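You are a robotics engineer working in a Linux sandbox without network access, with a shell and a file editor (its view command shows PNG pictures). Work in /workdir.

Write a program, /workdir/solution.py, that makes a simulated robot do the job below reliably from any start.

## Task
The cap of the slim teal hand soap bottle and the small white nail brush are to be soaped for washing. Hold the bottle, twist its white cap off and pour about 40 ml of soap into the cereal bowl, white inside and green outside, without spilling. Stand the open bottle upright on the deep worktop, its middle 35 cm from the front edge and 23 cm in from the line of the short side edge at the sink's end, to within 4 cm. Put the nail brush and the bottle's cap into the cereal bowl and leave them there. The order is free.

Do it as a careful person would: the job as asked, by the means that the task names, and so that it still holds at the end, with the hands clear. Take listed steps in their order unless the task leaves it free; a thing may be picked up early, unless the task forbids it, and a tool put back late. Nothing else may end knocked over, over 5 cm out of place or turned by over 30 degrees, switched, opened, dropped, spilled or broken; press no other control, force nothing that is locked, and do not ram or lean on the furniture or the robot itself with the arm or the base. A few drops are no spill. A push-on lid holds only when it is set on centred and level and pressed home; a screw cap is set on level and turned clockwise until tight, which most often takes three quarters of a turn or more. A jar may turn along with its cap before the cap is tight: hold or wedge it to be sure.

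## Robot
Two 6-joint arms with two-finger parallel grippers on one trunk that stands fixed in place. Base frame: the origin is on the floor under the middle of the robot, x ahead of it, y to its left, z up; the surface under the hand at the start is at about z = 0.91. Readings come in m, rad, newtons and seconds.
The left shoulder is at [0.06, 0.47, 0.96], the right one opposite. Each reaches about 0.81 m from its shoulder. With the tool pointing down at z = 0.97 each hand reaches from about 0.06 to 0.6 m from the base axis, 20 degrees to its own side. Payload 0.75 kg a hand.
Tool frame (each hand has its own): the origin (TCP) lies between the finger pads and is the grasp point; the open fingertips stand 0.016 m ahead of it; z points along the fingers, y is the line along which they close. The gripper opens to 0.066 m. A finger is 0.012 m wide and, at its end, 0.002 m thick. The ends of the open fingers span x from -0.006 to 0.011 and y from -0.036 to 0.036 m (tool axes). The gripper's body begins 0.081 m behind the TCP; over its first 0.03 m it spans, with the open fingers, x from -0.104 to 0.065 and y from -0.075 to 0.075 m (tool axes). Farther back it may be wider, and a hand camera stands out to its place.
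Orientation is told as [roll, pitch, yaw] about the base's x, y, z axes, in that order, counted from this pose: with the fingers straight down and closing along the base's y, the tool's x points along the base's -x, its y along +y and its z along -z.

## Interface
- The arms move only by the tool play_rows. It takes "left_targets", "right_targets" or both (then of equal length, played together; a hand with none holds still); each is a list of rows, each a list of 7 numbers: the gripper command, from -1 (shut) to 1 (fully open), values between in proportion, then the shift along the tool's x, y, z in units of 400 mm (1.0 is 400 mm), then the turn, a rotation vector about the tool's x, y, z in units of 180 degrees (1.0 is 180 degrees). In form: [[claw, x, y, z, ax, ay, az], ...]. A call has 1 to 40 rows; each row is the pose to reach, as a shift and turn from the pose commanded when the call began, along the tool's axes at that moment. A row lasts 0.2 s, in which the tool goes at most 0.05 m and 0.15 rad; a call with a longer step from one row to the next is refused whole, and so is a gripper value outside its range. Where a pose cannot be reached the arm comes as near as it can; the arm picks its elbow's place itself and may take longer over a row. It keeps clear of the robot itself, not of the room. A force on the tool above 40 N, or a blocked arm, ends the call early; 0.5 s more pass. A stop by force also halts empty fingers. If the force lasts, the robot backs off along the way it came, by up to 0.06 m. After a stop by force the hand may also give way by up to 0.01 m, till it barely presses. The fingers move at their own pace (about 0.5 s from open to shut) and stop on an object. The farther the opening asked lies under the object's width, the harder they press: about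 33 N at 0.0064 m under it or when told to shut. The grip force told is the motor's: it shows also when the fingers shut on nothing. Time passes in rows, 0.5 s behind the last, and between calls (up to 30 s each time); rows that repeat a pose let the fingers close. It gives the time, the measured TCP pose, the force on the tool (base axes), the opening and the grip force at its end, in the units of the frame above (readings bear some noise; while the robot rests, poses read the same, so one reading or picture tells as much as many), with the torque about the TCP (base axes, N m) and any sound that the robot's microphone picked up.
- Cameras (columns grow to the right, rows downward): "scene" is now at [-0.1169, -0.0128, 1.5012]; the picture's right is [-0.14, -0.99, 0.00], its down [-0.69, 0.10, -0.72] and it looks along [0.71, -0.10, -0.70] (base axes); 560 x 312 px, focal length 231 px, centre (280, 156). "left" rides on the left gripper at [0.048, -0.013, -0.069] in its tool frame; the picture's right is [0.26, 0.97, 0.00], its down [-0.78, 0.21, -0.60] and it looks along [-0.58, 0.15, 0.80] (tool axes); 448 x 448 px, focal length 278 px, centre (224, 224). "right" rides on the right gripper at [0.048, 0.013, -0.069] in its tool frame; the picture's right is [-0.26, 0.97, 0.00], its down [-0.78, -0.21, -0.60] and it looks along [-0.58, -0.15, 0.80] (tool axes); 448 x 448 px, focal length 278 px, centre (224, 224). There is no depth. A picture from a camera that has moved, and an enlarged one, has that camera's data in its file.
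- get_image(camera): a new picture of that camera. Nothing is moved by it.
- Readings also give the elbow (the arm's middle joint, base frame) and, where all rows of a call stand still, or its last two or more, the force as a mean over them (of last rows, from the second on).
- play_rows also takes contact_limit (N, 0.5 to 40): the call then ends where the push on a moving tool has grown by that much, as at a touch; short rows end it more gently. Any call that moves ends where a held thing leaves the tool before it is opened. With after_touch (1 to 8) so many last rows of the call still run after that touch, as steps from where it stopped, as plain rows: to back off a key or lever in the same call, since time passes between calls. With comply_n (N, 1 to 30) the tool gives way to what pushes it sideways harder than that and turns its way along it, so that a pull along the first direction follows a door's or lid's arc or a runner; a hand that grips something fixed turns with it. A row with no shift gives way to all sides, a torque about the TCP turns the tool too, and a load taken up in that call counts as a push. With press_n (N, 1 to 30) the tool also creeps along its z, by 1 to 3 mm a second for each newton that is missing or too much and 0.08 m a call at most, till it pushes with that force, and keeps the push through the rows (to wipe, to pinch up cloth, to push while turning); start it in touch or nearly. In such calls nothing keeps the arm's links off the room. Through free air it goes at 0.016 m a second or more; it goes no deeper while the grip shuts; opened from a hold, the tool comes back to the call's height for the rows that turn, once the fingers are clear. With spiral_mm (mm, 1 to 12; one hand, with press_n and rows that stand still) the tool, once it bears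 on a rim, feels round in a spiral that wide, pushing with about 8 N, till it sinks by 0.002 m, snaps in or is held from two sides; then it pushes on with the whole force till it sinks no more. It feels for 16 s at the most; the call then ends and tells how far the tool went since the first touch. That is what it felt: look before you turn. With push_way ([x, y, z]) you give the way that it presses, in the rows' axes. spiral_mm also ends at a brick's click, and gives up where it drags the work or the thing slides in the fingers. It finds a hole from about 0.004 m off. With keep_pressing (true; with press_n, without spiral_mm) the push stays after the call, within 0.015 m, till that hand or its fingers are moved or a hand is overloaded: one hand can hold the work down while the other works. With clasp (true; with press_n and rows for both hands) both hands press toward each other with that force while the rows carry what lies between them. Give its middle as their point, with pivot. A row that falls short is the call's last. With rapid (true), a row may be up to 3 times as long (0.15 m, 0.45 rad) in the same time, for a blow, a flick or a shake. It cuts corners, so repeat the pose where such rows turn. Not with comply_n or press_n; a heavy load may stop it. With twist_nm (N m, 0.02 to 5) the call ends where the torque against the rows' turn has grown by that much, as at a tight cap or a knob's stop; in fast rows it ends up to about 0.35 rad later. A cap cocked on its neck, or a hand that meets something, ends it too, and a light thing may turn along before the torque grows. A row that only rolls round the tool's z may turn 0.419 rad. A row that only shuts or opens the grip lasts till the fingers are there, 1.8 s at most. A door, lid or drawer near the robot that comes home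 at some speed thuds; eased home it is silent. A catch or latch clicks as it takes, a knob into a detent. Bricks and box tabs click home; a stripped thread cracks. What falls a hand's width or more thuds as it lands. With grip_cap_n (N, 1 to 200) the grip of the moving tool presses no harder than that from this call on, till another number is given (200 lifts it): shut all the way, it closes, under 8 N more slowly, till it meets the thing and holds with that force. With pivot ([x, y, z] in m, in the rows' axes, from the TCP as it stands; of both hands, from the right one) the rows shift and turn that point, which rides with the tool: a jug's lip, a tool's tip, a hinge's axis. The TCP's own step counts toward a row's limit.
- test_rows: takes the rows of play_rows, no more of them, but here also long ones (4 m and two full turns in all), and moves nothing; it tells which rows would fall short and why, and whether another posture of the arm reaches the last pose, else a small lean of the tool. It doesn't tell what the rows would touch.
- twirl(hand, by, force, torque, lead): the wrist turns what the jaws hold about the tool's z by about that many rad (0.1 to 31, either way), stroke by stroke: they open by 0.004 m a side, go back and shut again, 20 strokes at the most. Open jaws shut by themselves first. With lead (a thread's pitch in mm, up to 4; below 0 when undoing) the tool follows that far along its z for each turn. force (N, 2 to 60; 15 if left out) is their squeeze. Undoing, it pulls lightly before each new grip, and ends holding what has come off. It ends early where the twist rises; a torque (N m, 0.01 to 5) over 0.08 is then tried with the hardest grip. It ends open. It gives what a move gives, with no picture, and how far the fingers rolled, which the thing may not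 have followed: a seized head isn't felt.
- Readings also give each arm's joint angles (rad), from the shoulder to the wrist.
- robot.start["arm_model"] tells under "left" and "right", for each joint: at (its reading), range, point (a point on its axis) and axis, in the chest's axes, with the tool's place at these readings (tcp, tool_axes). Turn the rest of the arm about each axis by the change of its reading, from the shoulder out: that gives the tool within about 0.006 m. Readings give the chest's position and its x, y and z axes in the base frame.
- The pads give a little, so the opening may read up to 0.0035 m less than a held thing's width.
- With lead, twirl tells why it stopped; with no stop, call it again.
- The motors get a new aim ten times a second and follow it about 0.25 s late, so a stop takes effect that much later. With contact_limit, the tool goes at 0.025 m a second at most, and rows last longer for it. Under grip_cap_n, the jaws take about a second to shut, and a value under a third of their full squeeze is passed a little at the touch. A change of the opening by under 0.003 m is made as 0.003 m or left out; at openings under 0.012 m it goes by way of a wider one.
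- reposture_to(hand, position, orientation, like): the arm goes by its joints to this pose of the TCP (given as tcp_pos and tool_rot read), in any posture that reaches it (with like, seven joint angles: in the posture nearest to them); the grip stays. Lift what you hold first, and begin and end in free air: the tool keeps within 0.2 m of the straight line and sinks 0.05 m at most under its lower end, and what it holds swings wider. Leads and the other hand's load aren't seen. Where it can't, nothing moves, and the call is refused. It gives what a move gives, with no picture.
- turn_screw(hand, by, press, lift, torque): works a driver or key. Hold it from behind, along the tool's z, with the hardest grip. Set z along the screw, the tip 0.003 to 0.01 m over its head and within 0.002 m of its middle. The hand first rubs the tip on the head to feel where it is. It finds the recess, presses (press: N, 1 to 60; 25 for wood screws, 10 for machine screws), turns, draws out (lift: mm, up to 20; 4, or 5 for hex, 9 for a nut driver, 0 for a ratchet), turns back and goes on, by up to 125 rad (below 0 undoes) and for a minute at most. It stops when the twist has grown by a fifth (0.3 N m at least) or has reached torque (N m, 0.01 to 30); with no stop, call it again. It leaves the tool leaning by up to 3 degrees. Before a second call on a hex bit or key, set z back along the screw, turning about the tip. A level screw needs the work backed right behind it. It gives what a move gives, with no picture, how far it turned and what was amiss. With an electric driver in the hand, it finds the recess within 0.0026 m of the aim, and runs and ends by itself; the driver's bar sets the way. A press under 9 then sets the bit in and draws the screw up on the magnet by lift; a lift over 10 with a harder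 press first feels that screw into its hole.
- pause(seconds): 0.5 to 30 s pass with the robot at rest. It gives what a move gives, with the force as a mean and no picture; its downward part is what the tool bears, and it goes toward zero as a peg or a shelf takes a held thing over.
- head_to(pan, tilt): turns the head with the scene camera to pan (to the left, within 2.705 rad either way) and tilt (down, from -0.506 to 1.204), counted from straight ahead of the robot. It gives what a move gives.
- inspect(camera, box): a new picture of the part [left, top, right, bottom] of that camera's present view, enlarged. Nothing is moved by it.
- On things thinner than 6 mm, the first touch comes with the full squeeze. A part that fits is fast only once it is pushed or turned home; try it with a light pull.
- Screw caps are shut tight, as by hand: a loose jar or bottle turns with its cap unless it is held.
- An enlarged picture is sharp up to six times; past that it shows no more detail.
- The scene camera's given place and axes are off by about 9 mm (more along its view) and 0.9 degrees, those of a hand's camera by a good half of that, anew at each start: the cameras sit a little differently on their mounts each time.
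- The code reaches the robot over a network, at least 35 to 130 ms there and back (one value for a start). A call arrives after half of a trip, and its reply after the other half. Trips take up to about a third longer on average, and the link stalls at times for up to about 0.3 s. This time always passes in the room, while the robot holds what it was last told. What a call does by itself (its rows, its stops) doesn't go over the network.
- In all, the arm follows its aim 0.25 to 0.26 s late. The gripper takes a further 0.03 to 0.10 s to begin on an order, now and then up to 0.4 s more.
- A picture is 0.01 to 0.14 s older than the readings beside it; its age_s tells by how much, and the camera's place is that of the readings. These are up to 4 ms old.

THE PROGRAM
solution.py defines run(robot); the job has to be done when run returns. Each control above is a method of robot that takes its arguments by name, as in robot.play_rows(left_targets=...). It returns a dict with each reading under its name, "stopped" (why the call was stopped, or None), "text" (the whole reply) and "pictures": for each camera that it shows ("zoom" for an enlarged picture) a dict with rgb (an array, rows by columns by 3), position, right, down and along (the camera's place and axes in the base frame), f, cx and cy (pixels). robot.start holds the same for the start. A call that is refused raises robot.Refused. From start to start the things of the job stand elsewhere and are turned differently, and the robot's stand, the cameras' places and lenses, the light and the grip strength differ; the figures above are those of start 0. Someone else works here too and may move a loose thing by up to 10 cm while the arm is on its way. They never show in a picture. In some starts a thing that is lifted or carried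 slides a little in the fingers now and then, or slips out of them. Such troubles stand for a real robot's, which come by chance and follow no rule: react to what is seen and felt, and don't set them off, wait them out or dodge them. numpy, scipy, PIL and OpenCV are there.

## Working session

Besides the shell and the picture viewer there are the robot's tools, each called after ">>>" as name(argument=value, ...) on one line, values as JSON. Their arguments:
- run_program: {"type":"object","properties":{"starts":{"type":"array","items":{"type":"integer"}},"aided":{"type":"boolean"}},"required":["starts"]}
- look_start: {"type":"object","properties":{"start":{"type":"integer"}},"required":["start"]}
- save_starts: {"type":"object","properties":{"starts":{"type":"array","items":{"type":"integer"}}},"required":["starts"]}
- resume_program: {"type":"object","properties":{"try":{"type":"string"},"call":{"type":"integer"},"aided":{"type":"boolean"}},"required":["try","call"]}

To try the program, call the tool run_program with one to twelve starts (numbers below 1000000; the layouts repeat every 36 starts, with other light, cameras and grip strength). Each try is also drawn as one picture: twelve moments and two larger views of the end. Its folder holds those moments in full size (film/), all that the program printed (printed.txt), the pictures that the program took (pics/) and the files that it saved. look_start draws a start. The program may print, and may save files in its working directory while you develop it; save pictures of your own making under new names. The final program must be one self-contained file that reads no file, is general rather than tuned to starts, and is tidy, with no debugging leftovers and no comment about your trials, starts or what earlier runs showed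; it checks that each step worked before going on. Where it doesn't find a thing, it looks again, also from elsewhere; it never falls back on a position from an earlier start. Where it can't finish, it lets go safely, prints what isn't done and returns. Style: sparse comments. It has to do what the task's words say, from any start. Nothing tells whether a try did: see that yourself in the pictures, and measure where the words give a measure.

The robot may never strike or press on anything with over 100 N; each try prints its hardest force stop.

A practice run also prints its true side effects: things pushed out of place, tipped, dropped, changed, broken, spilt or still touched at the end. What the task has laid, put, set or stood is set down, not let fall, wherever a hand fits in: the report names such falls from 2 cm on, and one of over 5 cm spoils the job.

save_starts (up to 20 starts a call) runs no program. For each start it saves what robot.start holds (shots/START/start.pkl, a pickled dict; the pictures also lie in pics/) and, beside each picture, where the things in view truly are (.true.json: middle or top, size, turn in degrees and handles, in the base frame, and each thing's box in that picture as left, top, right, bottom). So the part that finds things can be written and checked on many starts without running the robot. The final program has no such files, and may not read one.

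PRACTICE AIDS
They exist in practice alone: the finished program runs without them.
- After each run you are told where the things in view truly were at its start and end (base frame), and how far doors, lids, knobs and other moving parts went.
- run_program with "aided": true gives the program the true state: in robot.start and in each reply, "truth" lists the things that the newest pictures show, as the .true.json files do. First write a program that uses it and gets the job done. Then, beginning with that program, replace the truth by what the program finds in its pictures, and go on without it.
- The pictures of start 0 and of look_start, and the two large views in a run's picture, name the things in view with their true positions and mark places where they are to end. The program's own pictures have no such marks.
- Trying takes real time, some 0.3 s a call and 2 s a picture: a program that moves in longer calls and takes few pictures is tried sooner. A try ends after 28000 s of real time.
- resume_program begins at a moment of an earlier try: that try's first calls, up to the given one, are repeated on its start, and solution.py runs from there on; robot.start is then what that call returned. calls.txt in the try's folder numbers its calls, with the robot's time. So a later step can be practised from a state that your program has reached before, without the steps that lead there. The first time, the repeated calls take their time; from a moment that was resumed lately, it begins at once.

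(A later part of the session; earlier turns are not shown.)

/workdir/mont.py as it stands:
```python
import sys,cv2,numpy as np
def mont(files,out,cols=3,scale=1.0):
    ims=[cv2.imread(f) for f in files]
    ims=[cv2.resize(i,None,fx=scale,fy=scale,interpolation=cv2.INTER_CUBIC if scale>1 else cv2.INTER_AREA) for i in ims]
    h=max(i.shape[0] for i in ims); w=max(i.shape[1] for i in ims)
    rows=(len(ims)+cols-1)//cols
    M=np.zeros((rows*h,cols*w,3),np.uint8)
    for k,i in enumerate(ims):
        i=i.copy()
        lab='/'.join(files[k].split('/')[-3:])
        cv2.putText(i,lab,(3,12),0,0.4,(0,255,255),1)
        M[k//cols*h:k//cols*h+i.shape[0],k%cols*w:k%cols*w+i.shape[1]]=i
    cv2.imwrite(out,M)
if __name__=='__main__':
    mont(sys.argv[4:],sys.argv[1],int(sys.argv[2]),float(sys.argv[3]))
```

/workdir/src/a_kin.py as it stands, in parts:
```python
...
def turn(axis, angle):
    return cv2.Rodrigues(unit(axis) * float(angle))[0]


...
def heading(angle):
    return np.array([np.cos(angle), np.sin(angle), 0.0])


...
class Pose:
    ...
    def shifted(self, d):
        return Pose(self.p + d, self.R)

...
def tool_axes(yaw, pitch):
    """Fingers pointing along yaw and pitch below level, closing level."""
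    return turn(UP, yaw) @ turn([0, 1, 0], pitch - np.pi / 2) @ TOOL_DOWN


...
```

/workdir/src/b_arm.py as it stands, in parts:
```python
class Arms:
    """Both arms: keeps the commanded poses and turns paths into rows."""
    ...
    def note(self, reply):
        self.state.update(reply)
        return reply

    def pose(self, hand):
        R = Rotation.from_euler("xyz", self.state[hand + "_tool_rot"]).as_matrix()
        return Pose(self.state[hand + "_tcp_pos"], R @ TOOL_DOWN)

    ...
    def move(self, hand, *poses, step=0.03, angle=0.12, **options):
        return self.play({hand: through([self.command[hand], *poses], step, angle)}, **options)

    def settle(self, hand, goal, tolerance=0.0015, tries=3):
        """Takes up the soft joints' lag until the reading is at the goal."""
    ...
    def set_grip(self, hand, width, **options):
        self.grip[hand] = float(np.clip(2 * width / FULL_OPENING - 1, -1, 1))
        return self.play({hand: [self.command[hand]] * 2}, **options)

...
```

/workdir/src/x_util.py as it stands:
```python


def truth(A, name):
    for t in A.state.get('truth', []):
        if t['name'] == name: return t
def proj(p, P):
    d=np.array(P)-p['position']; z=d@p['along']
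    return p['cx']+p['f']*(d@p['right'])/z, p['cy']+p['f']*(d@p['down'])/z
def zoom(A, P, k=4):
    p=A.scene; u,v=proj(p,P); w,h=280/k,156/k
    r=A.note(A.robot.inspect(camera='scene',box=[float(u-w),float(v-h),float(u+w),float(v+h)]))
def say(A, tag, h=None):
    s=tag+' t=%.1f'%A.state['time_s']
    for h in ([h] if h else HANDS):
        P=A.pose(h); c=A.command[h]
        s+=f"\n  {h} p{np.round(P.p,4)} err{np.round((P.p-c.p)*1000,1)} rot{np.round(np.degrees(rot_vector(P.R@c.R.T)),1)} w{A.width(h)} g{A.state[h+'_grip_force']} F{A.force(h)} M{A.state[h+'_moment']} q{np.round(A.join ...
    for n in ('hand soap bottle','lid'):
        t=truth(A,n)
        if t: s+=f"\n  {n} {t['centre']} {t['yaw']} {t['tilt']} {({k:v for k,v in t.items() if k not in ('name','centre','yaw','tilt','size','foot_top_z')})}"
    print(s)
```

```bash
cd /workdir; head -13 runs/007_start0/printed.txt; python3 mont.py v/a.png 3 1 $(ls runs/007_start0/pics/*zoom.png | head -6) $(ls runs/007_start0/pics/*left.png | tail -3)
```

```text
shut t 46.6 p [0.3619 0.1179 1.0809] q7 -2.375 w 0.0224 Mz 0.06 F [ 7.4 -7.7  0. ] lid [0.353, 0.123, 1.068] -119.0 2 b [0.354, 0.121, 0.992] -119.0 2
turn t 48.3 p [0.3633 0.1191 1.0812] q7 -1.588 w 0.0221 Mz -0.06 F [ 7.1 -7.2 -0.2] lid [0.357, 0.118, 1.069] -74.0 1 b [0.357, 0.119, 0.991] -120.0 1
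turn t 49.9 p [0.3622 0.1196 1.0819] q7 -0.789 w 0.0221 Mz -0.1 F [ 1.6  0.6 -0.6] lid [0.362, 0.115, 1.069] -28.0 2 b [0.36, 0.117, 0.992] -120.0 2
open t 51.3 p [0.3625 0.1191 1.0822] q7 -0.787 w 0.0451 Mz 0.02 F [ 11.7 -13.6   7.1] lid [0.361, 0.116, 1.069] -28.0 1 b [0.36, 0.117, 0.991] -120.0 1
shut t 55.6 p [0.3595 0.1165 1.084 ] q7 -2.379 w 0.0252 Mz 0.03 F [ 12.5 -15.6   8.8] lid [0.359, 0.122, 1.07] -28.0 2 b [0.358, 0.119, 0.992] -119.0 2
turn t 57.2 p [0.3589 0.1163 1.0845] q7 -1.585 w 0.0252 Mz -0.05 F [-4.3  3.3 -3.4] lid [0.359, 0.121, 1.07] 17.0 1 b [0.358, 0.119, 0.992] -120.0 2
turn t 58.9 p [0.359  0.1162 1.085 ] q7 -0.789 w 0.0252 Mz -0.09 F [-4.2  3.3 -4.2] lid [0.359, 0.121, 1.071] 63.0 2 b [0.358, 0.119, 0.992] -120.0 2
open t 60.2 p [0.3596 0.1173 1.087 ] q7 -0.787 w 0.0454 Mz -0.06 F [ 12.8 -15.5  10.8] lid [0.359, 0.121, 1.071] 63.0 2 b [0.358, 0.119, 0.992] -120.0 2
shut t 64.1 p [0.3596 0.1169 1.0875] q7 -2.375 w 0.0255 Mz 0.07 F [ 3.7 -6.1  1.7] lid [0.359, 0.122, 1.071] 63.0 2 b [0.358, 0.119, 0.992] -119.0 2
turn t 65.7 p [0.3591 0.1168 1.0877] q7 -1.585 w 0.0255 Mz -0.11 F [-1.4  0.3 -0.6] lid [0.359, 0.121, 1.071] 108.0 2 b [0.358, 0.119, 0.992] -120.0 2
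turn t 67.4 p [0.3581 0.1176 1.0883] q7 -0.782 w 0.0255 Mz -0.09 F [ 3.  -5.9  1.8] lid [0.358, 0.122, 1.072] 154.0 2 b [0.357, 0.119, 0.992] -119.0 2
open t 69.2 p [0.359  0.1181 1.0886] q7 -0.778 w 0.0445 Mz 0.04 F [ 3.  -6.4  2.5] lid [0.358, 0.122, 1.072] 154.0 2 b [0.357, 0.119, 0.992] -119.0 2
shut t 73.0 p [0.3586 0.1183 1.0895] q7 -2.377 w 0.0252 Mz -0.01 F [-5.1  5.6 -1.2] lid [0.358, 0.123, 1.072] 153.0 3 b [0.357, 0.119, 0.992] -119.0 3
```

View /workdir/v/a.png

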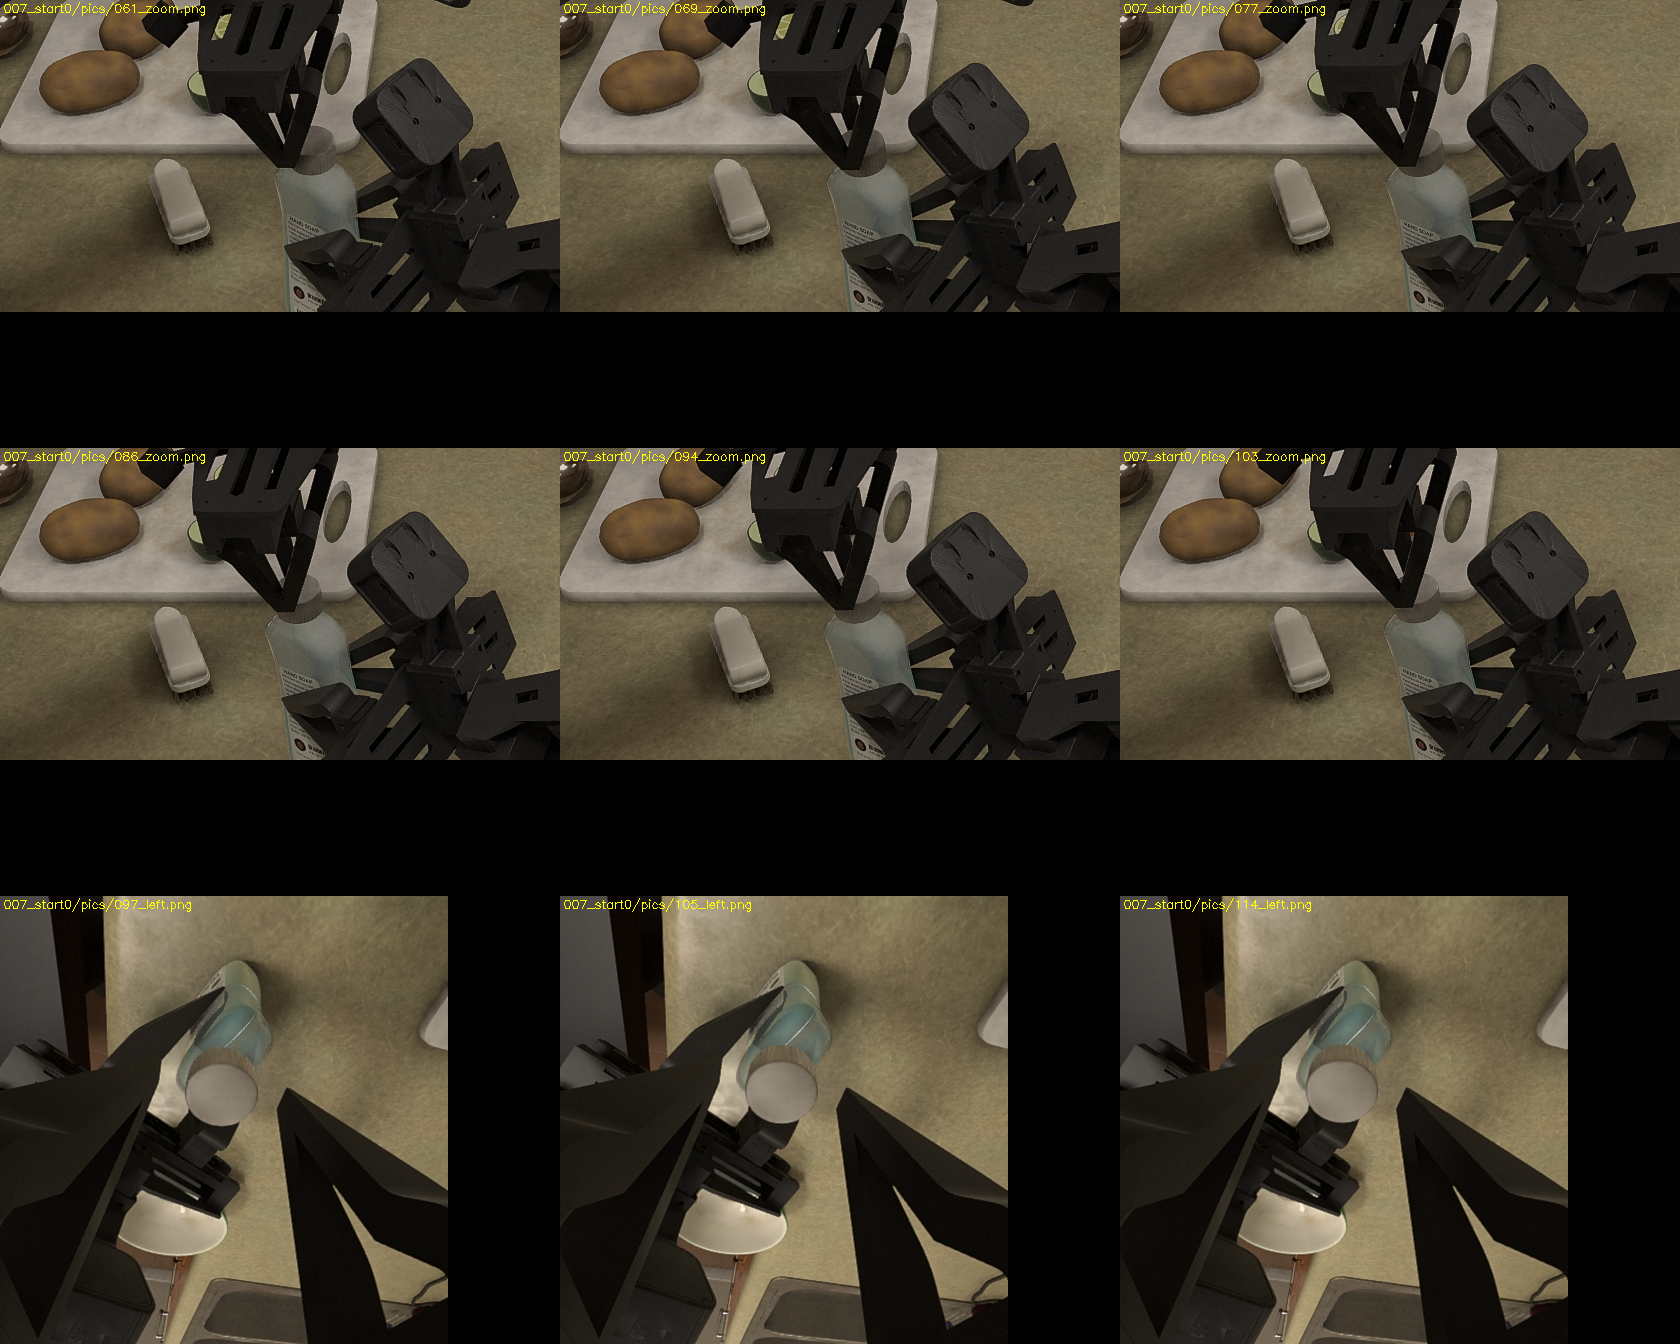

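```bash
cd /workdir; tail -2 runs/007_start0/calls.txt; cat > e3.py <<'E'
def run(robot):
    robot.start=robot.pause(seconds=0.5)
    A=Arms(robot); A.grip['right']=-1
    A.scene=A.note(robot.get_image(camera='scene'))['pictures']['scene']
    L=np.array([0.36,0.118,1.068])
    c=A.command['left']
    A.move('left',c.shifted([0,0,-0.012]))
    A.set_grip('left',0); say(A,'shut','left')
    A.move('left',c.shifted([0,0,0.04]),step=0.008); zoom(A,L,5); say(A,'lifted','left'); robot.get_image(camera='left'); robot.get_image(camera='right')
    A.move('left',Pose([0.3,0.4,1.16],c.R)); zoom(A,L,6)
    W=np.array([0.348,-0.146,0.978])
    lipB=np.array([0,0,0.072])
    G=A.pose('right'); 
    yaw=np.radians(35); R0=tool_axes(yaw,0.35); lip=R0.T@lipB
    A.move('right',G.shifted([0,0,0.12]))
    side=heading(yaw+np.pi/2)
    def at(t,h):
        R=turn(heading(yaw),-t)@R0
        return Pose(W-0.015*side+[0,0,h]-R@lip,R)
    A.move('right',at(0,0.22)); A.settle('right',at(0,0.21),0.004)
    off=A.command['right'].p-A.pose('right').p
    robot.get_image(camera='right')
    for d in (30,50,60,66,70,74,78,81,84,87):
        t=np.radians(d); h=0.045+0.165*np.cos(t)
        A.move('right',at(t,h).shifted(off),angle=0.06,step=0.015)
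        zoom(A,W+[0,0,0.02],3); robot.get_image(camera='right'); 
        b=truth(A,'hand soap bottle');print(d,A.state['time_s'],b['centre'],b['tilt'],np.round(A.pose('right').p-at(t,h).p,4),np.round(np.degrees(np.arccos((A.pose('right').R@R0.T)[2,2])),1))
    for k in range(3):
        A.note(robot.pause(seconds=3)); zoom(A,W+[0,0,0.02],3); robot.get_image(camera='right')
    A.move('right',*[at(np.radians(d),0.045+0.165*np.cos(np.radians(d))).shifted(off) for d in (70,50,25,0)])
    zoom(A,W+[0,0,-0.03],6); robot.get_image(camera='right'); say(A,'end')
E
cat src/a_kin.py src/b_arm.py src/x_util.py e3.py > solution.py
```

```text
95 103.6 s get_image
96 106.0 s play_rows
```

>>> resume_program(try="007_start0", call=96, aided=true)

```text
start 0: the program ran to its end; ended at 151 s after 56 calls; force stops 0; side effects: hand soap is still touched; hand soap/cap is still touched; picture: runs/008_start0/film.png
truly, at the start (base frame, m): hand soap bottle middle [0.559, 0.026, 0.991], turned -150.0 degrees; cereal bowl middle [0.348, -0.146, 0.944], turned -174.0 degrees; deep worktop top [0.64, 0.42, 0.91], turned -90.0 degrees; nail brush middle [0.459, 0.239, 0.929], turned -154.0 degrees; lid middle [0.559, 0.026, 1.068], turned -150.0 degrees; scrubbing brush middle [0.37, 0.443, 0.952], turned -90.0 degrees; mug middle [0.37, 0.582, 0.957], turned -90.0 degrees; mug middle [0.37, 0.732, 0.957], turned -90.0 degrees; potato middle [0.585, 0.335, 0.939], turned -70.0 degrees; side plate middle [0.613, 0.59, 0.92], turned -90.0 degrees; spoon middle [0.605, 0.447, 0.919], turned -10.0 degrees; cucumber end middle [0.575, 0.235, 0.933], turned -90.0 degrees; potato middle [0.66, 0.315, 0.939], turned -20.0 degrees
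truly, at the end (base frame, m): hand soap bottle middle [0.357, -0.163, 1.103], turned -145.0 degrees; cereal bowl middle [0.353, -0.134, 0.944], turned -171.0 degrees; deep worktop top [0.64, 0.42, 0.91], turned -90.0 degrees; nail brush middle [0.459, 0.239, 0.929], turned -154.0 degrees; lid middle [0.3, 0.401, 1.153], turned 155.0 degrees; scrubbing brush middle [0.37, 0.443, 0.952], turned -90.0 degrees; mug middle [0.37, 0.582, 0.957], turned -90.0 degrees; potato middle [0.585, 0.335, 0.939], turned -70.0 degrees; cucumber end middle [0.575, 0.235, 0.933], turned -90.0 degrees; mug middle [0.37, 0.732, 0.957], turned -90.0 degrees; spoon middle [0.605, 0.447, 0.919], turned -10.0 degrees; cutlery drawer middle [0.469, 0.053, 0.758], slid to 0.0 (shut 0.0, open 0.42); carrot top middle [0.6, 0.19, 0.933], turned -90.0 degrees; potato middle [0.66, 0.315, 0.939], turned -20.0 degrees; plastic board middle [0.63, 0.26, 0.915], turned -90.0 degrees; side plate middle [0.613, 0.59, 0.92], turned -90.0 degrees
truly, parts that move: cutlery drawer slides from 0 (shut) to 420 (open) mm: 0 at the start, 0 to 0 on the way, 0 at the end
shut t=109.4
  left p[0.3605 0.118  1.078 ] err[ 1.2 -1.8 -4.2] rot[ 0.3  0.3 -0.2] w0.0252 g32.7 F[ 7.5 -8.6  3.2] M[-0.02, -0.15, -0.05] q[ 0.86  0.37  1.    0.    1.75 -2.38]
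  hand soap bottle [0.358, 0.118, 0.992] -119.0 4 {}
  lid [0.359, 0.123, 1.072] 155.0 4 {}
lifted t=111.5
  left p[0.3573 0.1216 1.1382] err[-2.   1.8  4. ] rot[-0.3 -0.3 -0.2] w0.0252 g33.2 F[-16.4  20.6 -18.1] M[-0.12, -0.27, 0.01] q[ 0.86  0.44  0.68  0.    1.98 -2.38]
  hand soap bottle [0.358, 0.119, 0.992] -119.0 4 {}
  lid [0.357, 0.127, 1.133] 155.0 4 {}
30 122.8 [0.377, -0.195, 1.108] 29 [-0.002  -0.0033  0.0117] 28.8
50 124.9 [0.388, -0.211, 1.089] 49 [-0.0029 -0.0015  0.0123] 48.6
60 126.4 [0.393, -0.219, 1.076] 59 [-0.0025 -0.0025  0.0115] 58.1
66 127.8 [0.395, -0.221, 1.068] 65 [-0.0026 -0.0015  0.0115] 64.4
70 129.1 [0.397, -0.224, 1.062] 69 [-0.0017 -0.0026  0.0111] 68.6
74 130.5 [0.398, -0.225, 1.056] 73 [-0.0019 -0.0019  0.0107] 72.5
78 131.8 [0.4, -0.227, 1.051] 77 [-0.0008 -0.0028  0.0114] 76.6
81 133.0 [0.4, -0.227, 1.047] 80 [-0.0014 -0.0024  0.0113] 79.4
84 134.1 [0.4, -0.228, 1.047] 83 [-0.0012 -0.003   0.0155] 82.1
87 135.2 [0.401, -0.227, 1.041] 86 [-0.0011 -0.002   0.0145] 85.7
end t=150.8
  left p[0.3021 0.402  1.1597] err[ 2.1  2.  -0.3] rot[-0.7  0.2 -0.1] w0.0252 g33.0 F[ 3.2 -0.8  1.7] M[-0.02, -0.04, 0.06] q[ 0.25 -0.32  1.56  0.03  1.87 -2.98]
  right p[ 0.3579 -0.1617  1.1111] err[  1.6  -2.8 -10.3] rot[-1.3  0.4 -0.4] w0.028 g33.6 F[ 1.2  1.7 -6.6] M[-0.19, -0.1, -0.28] q[ 0.96 -0.33  2.17 -1.23  0.35  1.33]
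  hand soap bottle [0.357, -0.163, 1.103] -145.0 3 {}
  lid [0.3, 0.401, 1.153] 155.0 6 {}
```

```bash
cd /workdir; ls runs/008_start0/pics | grep png | tr '\n' ' '; python3 mont.py v/a.png 3 1 $(ls runs/008_start0/pics/*zoom.png | sed -n '2p;6,16p'); python3 mont.py v/b.png 5 0.8 $(ls runs/008_start0/pics/*right.png | tail -15)
```

```text
119_scene.png 123_zoom.png 124_left.png 125_right.png 128_zoom.png 132_right.png 135_zoom.png 136_right.png 138_zoom.png 139_right.png 141_zoom.png 142_right.png 144_zoom.png 145_right.png 147_zoom.png 149_right.png 151_zoom.png 152_right.png 154_zoom.png 155_right.png 157_zoom.png 158_right.png 160_zoom.png 161_right.png 163_zoom.png 164_right.png 167_zoom.png 168_right.png 170_zoom.png 171_right.png 174_zoom.png 175_right.png 177_zoom.png 178_right.png 
```

View /workdir/v/a.png

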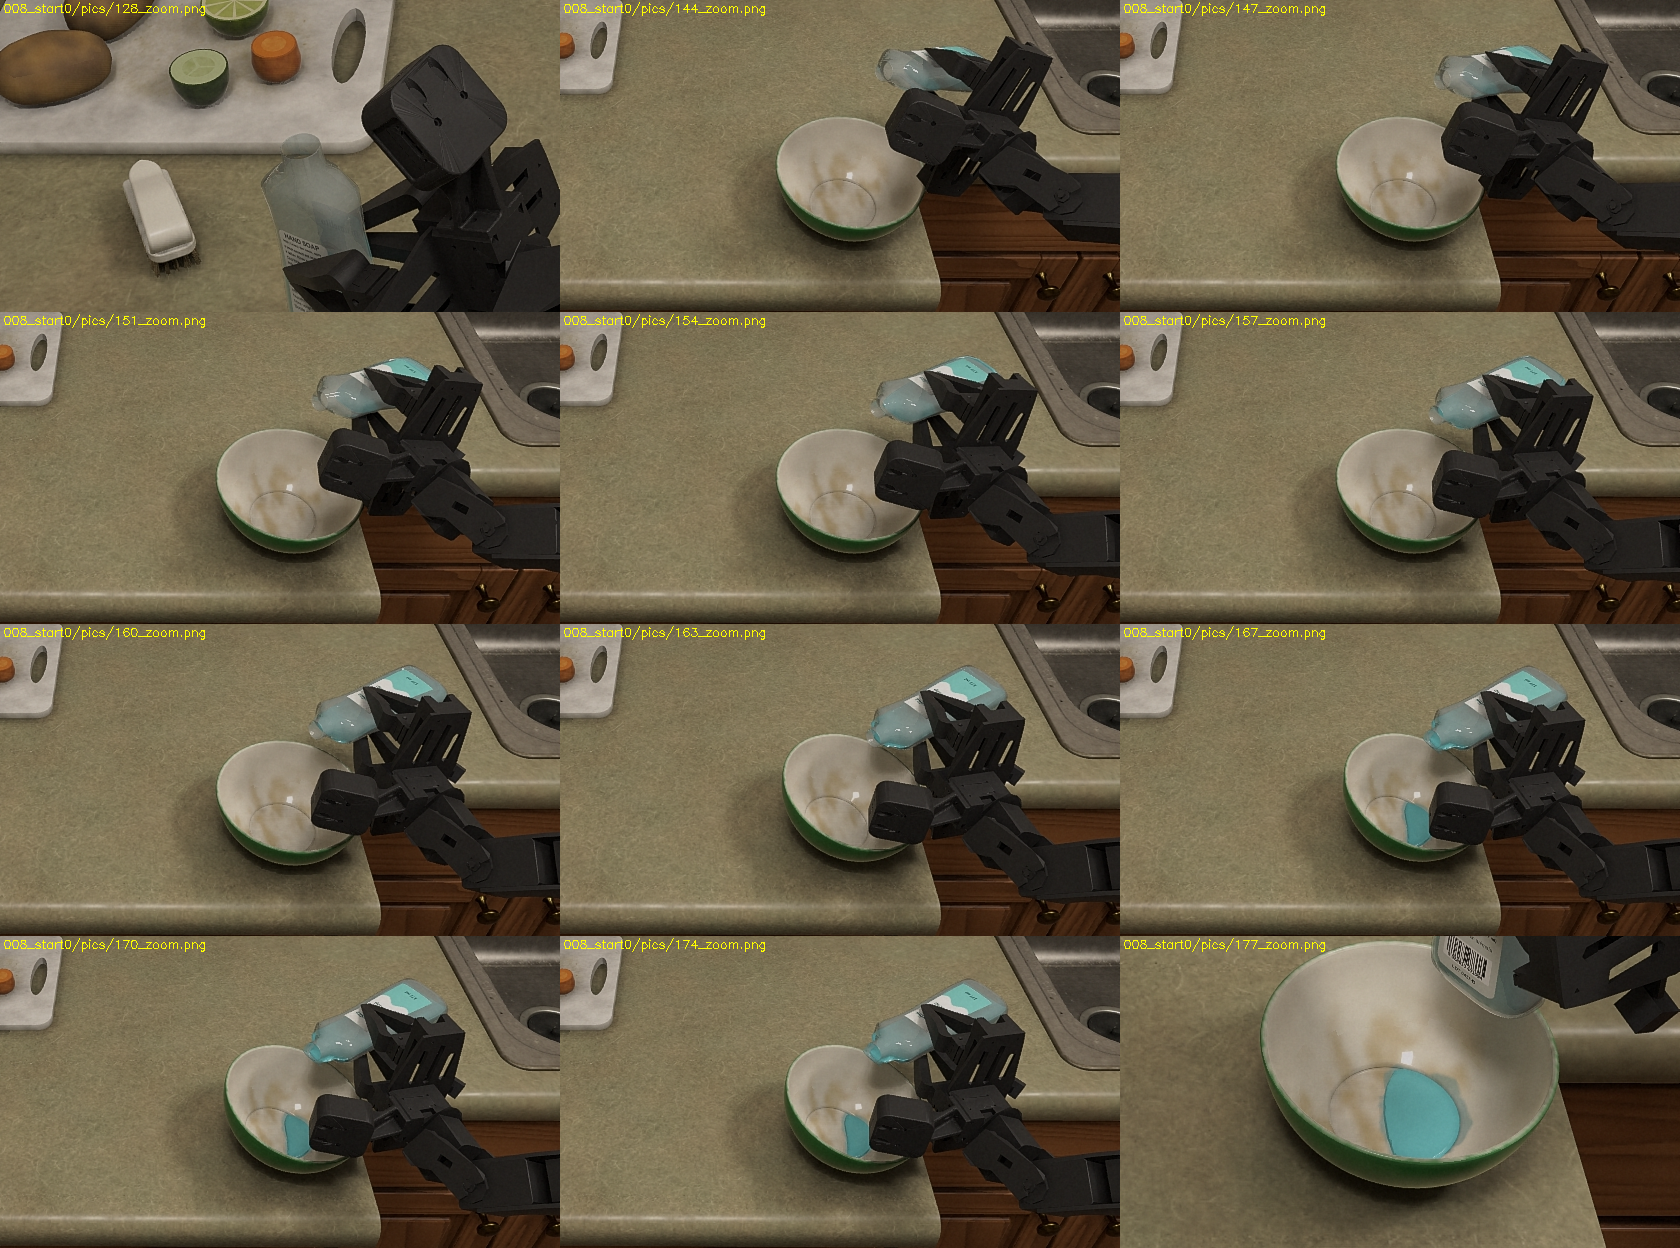

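View /workdir/v/b.png

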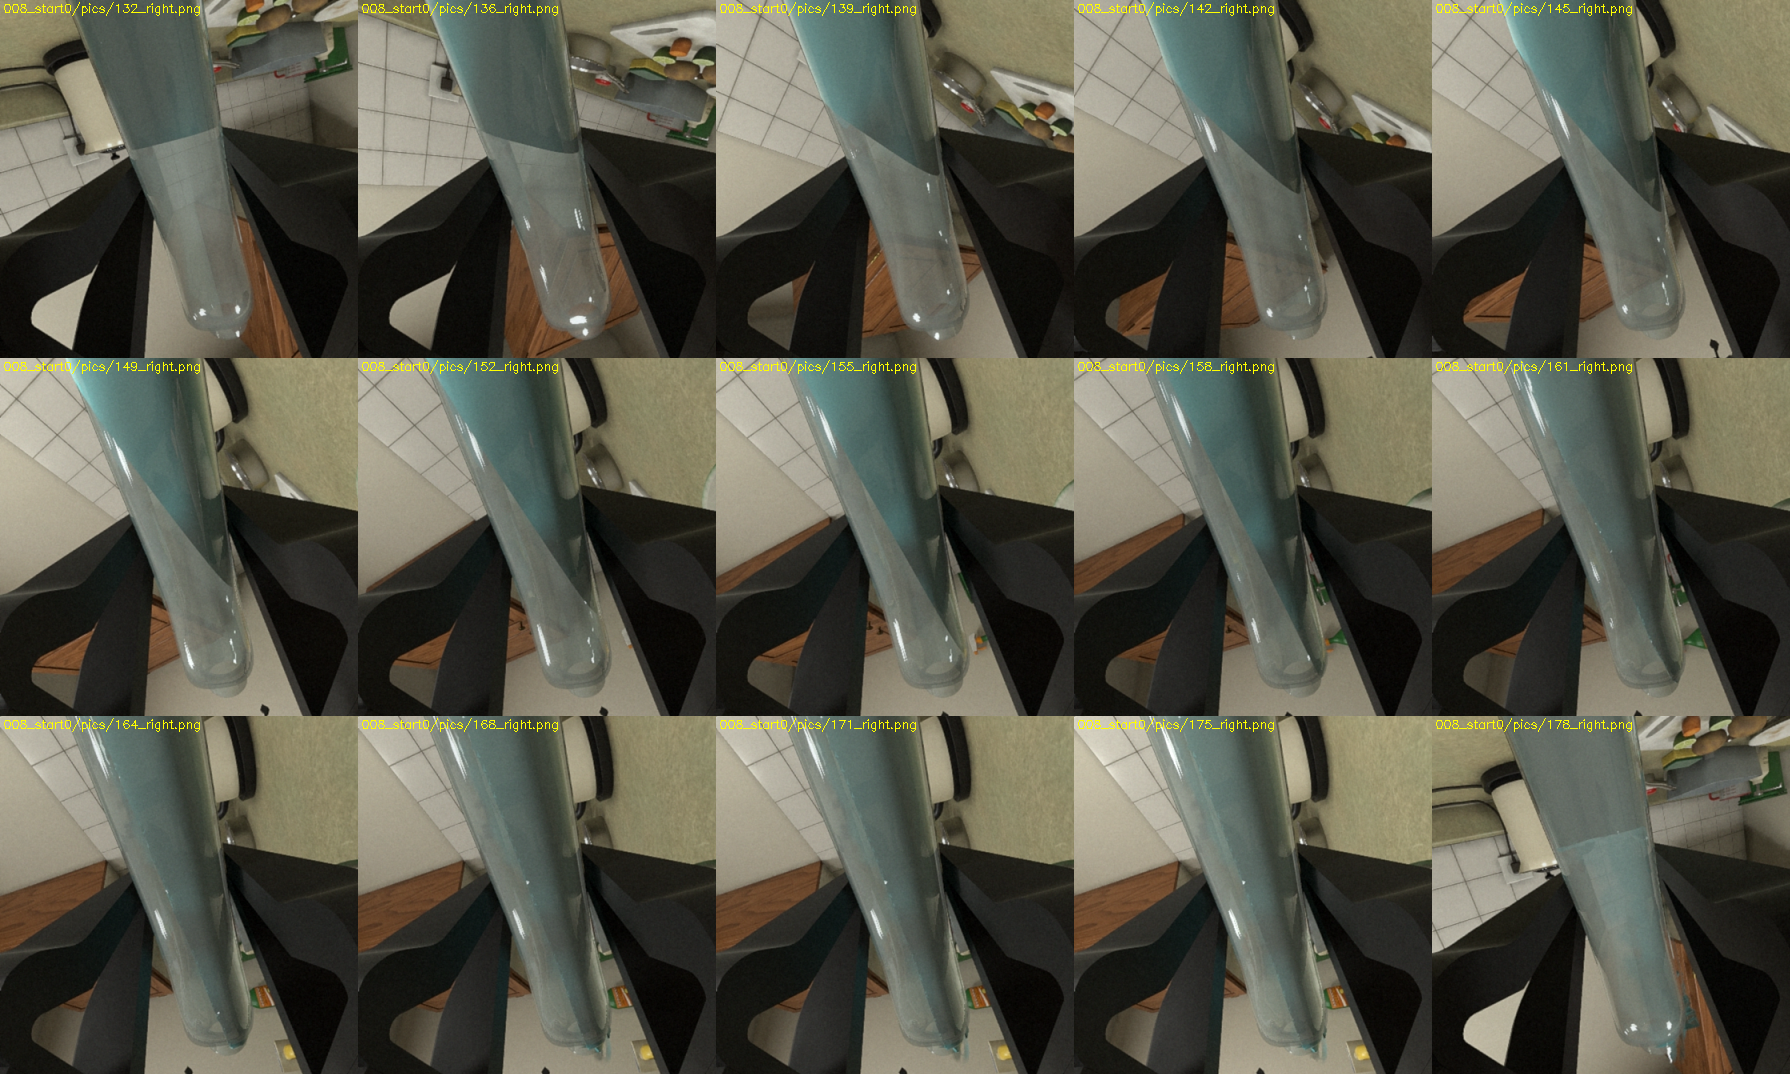

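```bash
cd /workdir; python3 - <<'E'
import cv2,numpy as np
d='runs/008_start0/pics/'
a=cv2.resize(cv2.imread(d+'177_zoom.png')[60:280,160:440],None,fx=3,fy=3,interpolation=cv2.INTER_CUBIC)
b=cv2.resize(cv2.imread(d+'178_right.png'),(660,660),interpolation=cv2.INTER_CUBIC)
c=[cv2.resize(cv2.imread(d+n)[60:250,220:387],(500,570),interpolation=cv2.INTER_CUBIC) for n in ('163_zoom.png','167_zoom.png','174_zoom.png')]
cv2.imwrite('v/a.png',np.vstack([np.hstack([a,b]),np.hstack(c)]))
E
```

```text
(no output)
```

View /workdir/v/a.png

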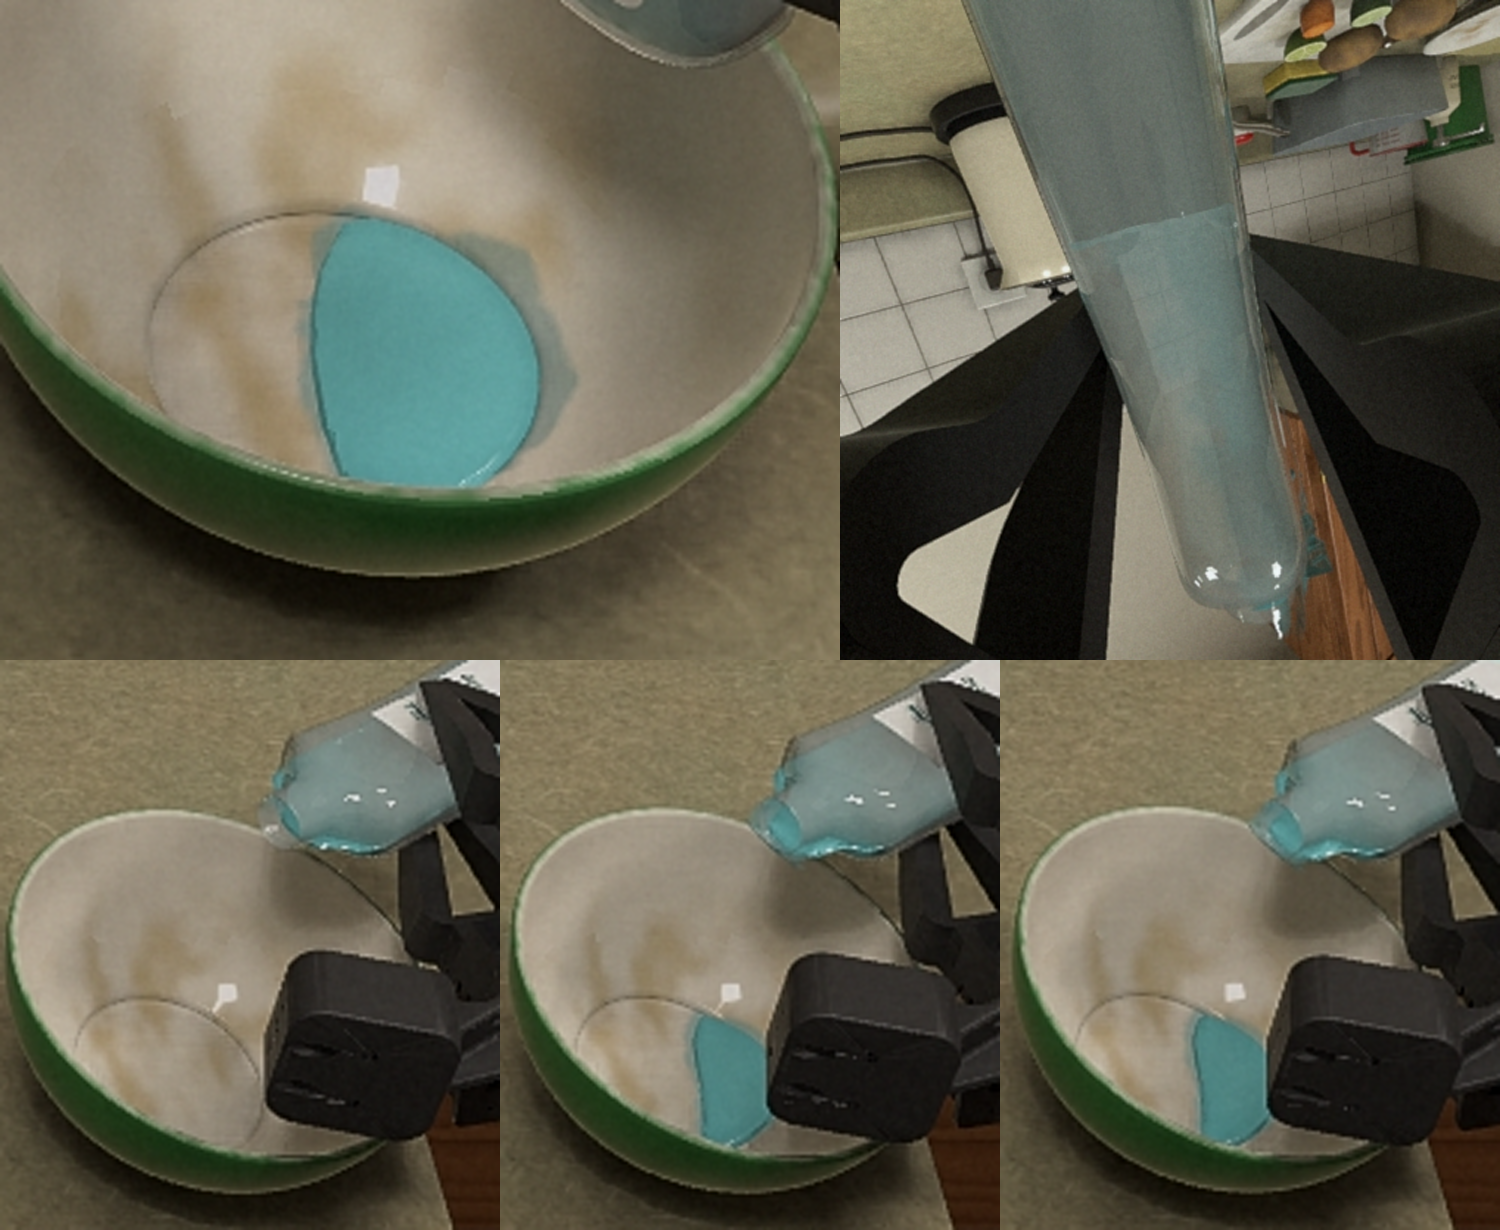

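```bash
cd /workdir; sed -n '97,112p' runs/008_start0/calls.txt | tr '\n' ';'; cat > e3.py <<'E'
def run(robot):
    robot.start=robot.pause(seconds=0.5)
    A=Arms(robot); A.grip['right']=-1; A.grip['left']=-1
    A.scene=A.note(robot.get_image(camera='scene'))['pictures']['scene']
    W=np.array([0.348,-0.146,0.978])
    lipB=np.array([0,0,0.08])
    G=A.pose('right'); 
    yaw=np.radians(35); R0=tool_axes(yaw,0.35); lip=R0.T@lipB
    side=heading(yaw+np.pi/2)
    def at(d):
        t=np.radians(d); h=0.085+0.12*max(np.cos(t),0)
        R=turn(heading(yaw),-t)@R0
        return Pose(W-0.005*side+[0,0,h]-R@lip,R).shifted([0,0,0.015])
    away=Pose([0.40,-0.27,1.13],R0)
    A.move('right',G.shifted([0,0,0.14]),away)
    A.move('left',Pose([0.33,0.1,1.13],tool_axes(np.radians(-60),1.2)))
    A.move('left',Pose([0.30,-0.01,1.13],tool_axes(np.radians(-45),0.75)))
    def rec(tag):
        A.note(robot.pause(seconds=4))
        zoom(A,W+[0,0,-0.03],6); robot.get_image(camera='left'); robot.get_image(camera='right'); zoom(A,np.array(truth(A,'hand soap bottle')['centre']),4)
        b=truth(A,'hand soap bottle');print(tag,A.state['time_s'],b['centre'],b['yaw'],b['tilt'])
    rec('init')
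    for d in (87,90,93,96,100,110):
        A.move('right',at(0),at(25),at(50),at(70)); A.move('right',at(d),angle=0.04)
        for k in range(4):
            zoom(A,W+[0,0,0.03],4); A.note(robot.pause(seconds=0.7*2**k))
        robot.get_image(camera='right')
        b=truth(A,'hand soap bottle');print(d,A.state['time_s'],b['centre'],b['tilt'])
        A.move('right',at(70),at(50),at(25),at(0),away)
        rec('after')
E
cat src/a_kin.py src/b_arm.py src/x_util.py e3.py > solution.py
```

```text
97 107.2 s pause;98 107.3 s get_image;99 108.2 s play_rows;100 109.4 s play_rows;101 111.5 s play_rows;102 111.6 s inspect;103 111.7 s get_image;104 111.9 s get_image;105 114.5 s play_rows;106 114.7 s inspect;107 116.5 s play_rows;108 119.2 s play_rows;109 120.2 s play_rows;110 120.3 s get_image;111 122.8 s play_rows;112 122.9 s inspect;
```

>>> resume_program(try="008_start0", call=106, aided=true)

```text
start 0: the program ran to its end; ended at 320 s after 112 calls; force stops 0; side effects: hand soap is still touched; hand soap/cap is still touched; picture: runs/009_start0/film.png
truly, at the start (base frame, m): hand soap bottle middle [0.559, 0.026, 0.991], turned -150.0 degrees; cereal bowl middle [0.348, -0.146, 0.944], turned -174.0 degrees; deep worktop top [0.64, 0.42, 0.91], turned -90.0 degrees; nail brush middle [0.459, 0.239, 0.929], turned -154.0 degrees; lid middle [0.559, 0.026, 1.068], turned -150.0 degrees; scrubbing brush middle [0.37, 0.443, 0.952], turned -90.0 degrees; mug middle [0.37, 0.582, 0.957], turned -90.0 degrees; mug middle [0.37, 0.732, 0.957], turned -90.0 degrees; potato middle [0.585, 0.335, 0.939], turned -70.0 degrees; side plate middle [0.613, 0.59, 0.92], turned -90.0 degrees; spoon middle [0.605, 0.447, 0.919], turned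 -10.0 degrees; cucumber end middle [0.575, 0.235, 0.933], turned -90.0 degrees; potato middle [0.66, 0.315, 0.939], turned -20.0 degrees
truly, at the end (base frame, m): hand soap bottle middle [0.391, -0.278, 1.098], turned -145.0 degrees; cereal bowl middle [0.348, -0.146, 0.944], turned -174.0 degrees; nail brush middle [0.459, 0.239, 0.929], turned -154.0 degrees; lid middle [0.305, -0.007, 1.116], turned -74.0 degrees; cutlery drawer middle [0.469, 0.053, 0.758], slid to 0.0 (shut 0.0, open 0.42)
truly, parts that move: cutlery drawer slides from 0 (shut) to 420 (open) mm: 0 at the start, 0 to 0 on the way, 0 at the end
init 131.4 [0.399, -0.273, 1.11] -145.0 1
87 152.2 [0.402, -0.231, 1.082] 86
after 161.7 [0.398, -0.273, 1.102] -145.0 1
90 182.5 [0.406, -0.238, 1.081] 89
after 191.9 [0.399, -0.273, 1.103] -145.0 1
93 213.1 [0.406, -0.238, 1.086] 92
after 222.8 [0.398, -0.273, 1.102] -145.0 1
96 244.4 [0.405, -0.239, 1.091] 95
after 254.1 [0.397, -0.274, 1.102] -145.0 1
100 276.3 [0.404, -0.24, 1.099] 99
after 286.1 [0.395, -0.275, 1.101] -144.0 1
110 308.8 [0.398, -0.244, 1.118] 109
after 318.9 [0.391, -0.278, 1.098] -145.0 4
```

```bash
cd /workdir; python3 - <<'E'
import glob,cv2,numpy as np
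from mont import mont
fs=sorted(glob.glob('runs/009_start0/pics/*.png'))
fs=[f for f in fs if '000_' not in f and 'scene' not in f]
print(len(fs))
rec=[fs[9*k:9*k+4] for k in range(7)]
pour=[fs[9*k+4:9*k+9] for k in range(6)]
import pickle; pickle.dump((rec,pour),open('cal9.pkl','wb'))
rows=[]
for r in rec[:7]:
    a=cv2.imread(r[0])[:,120:440]; b=cv2.resize(cv2.imread(r[1]),(312,312)); c=cv2.resize(cv2.imread(r[2]),(312,312)); d=cv2.imread(r[3])[:,150:410]
    rows.append(np.vstack([cv2.resize(x,(260,260)) for x in (a,b,c,d)]))
cv2.imwrite('v/a.png',np.hstack(rows))
rows=[np.hstack([cv2.imread(f)[:,130:430] for f in p[:4]]) for p in pour[:4]]
cv2.imwrite('v/b.png',np.vstack(rows))
E
```

```text
59
```

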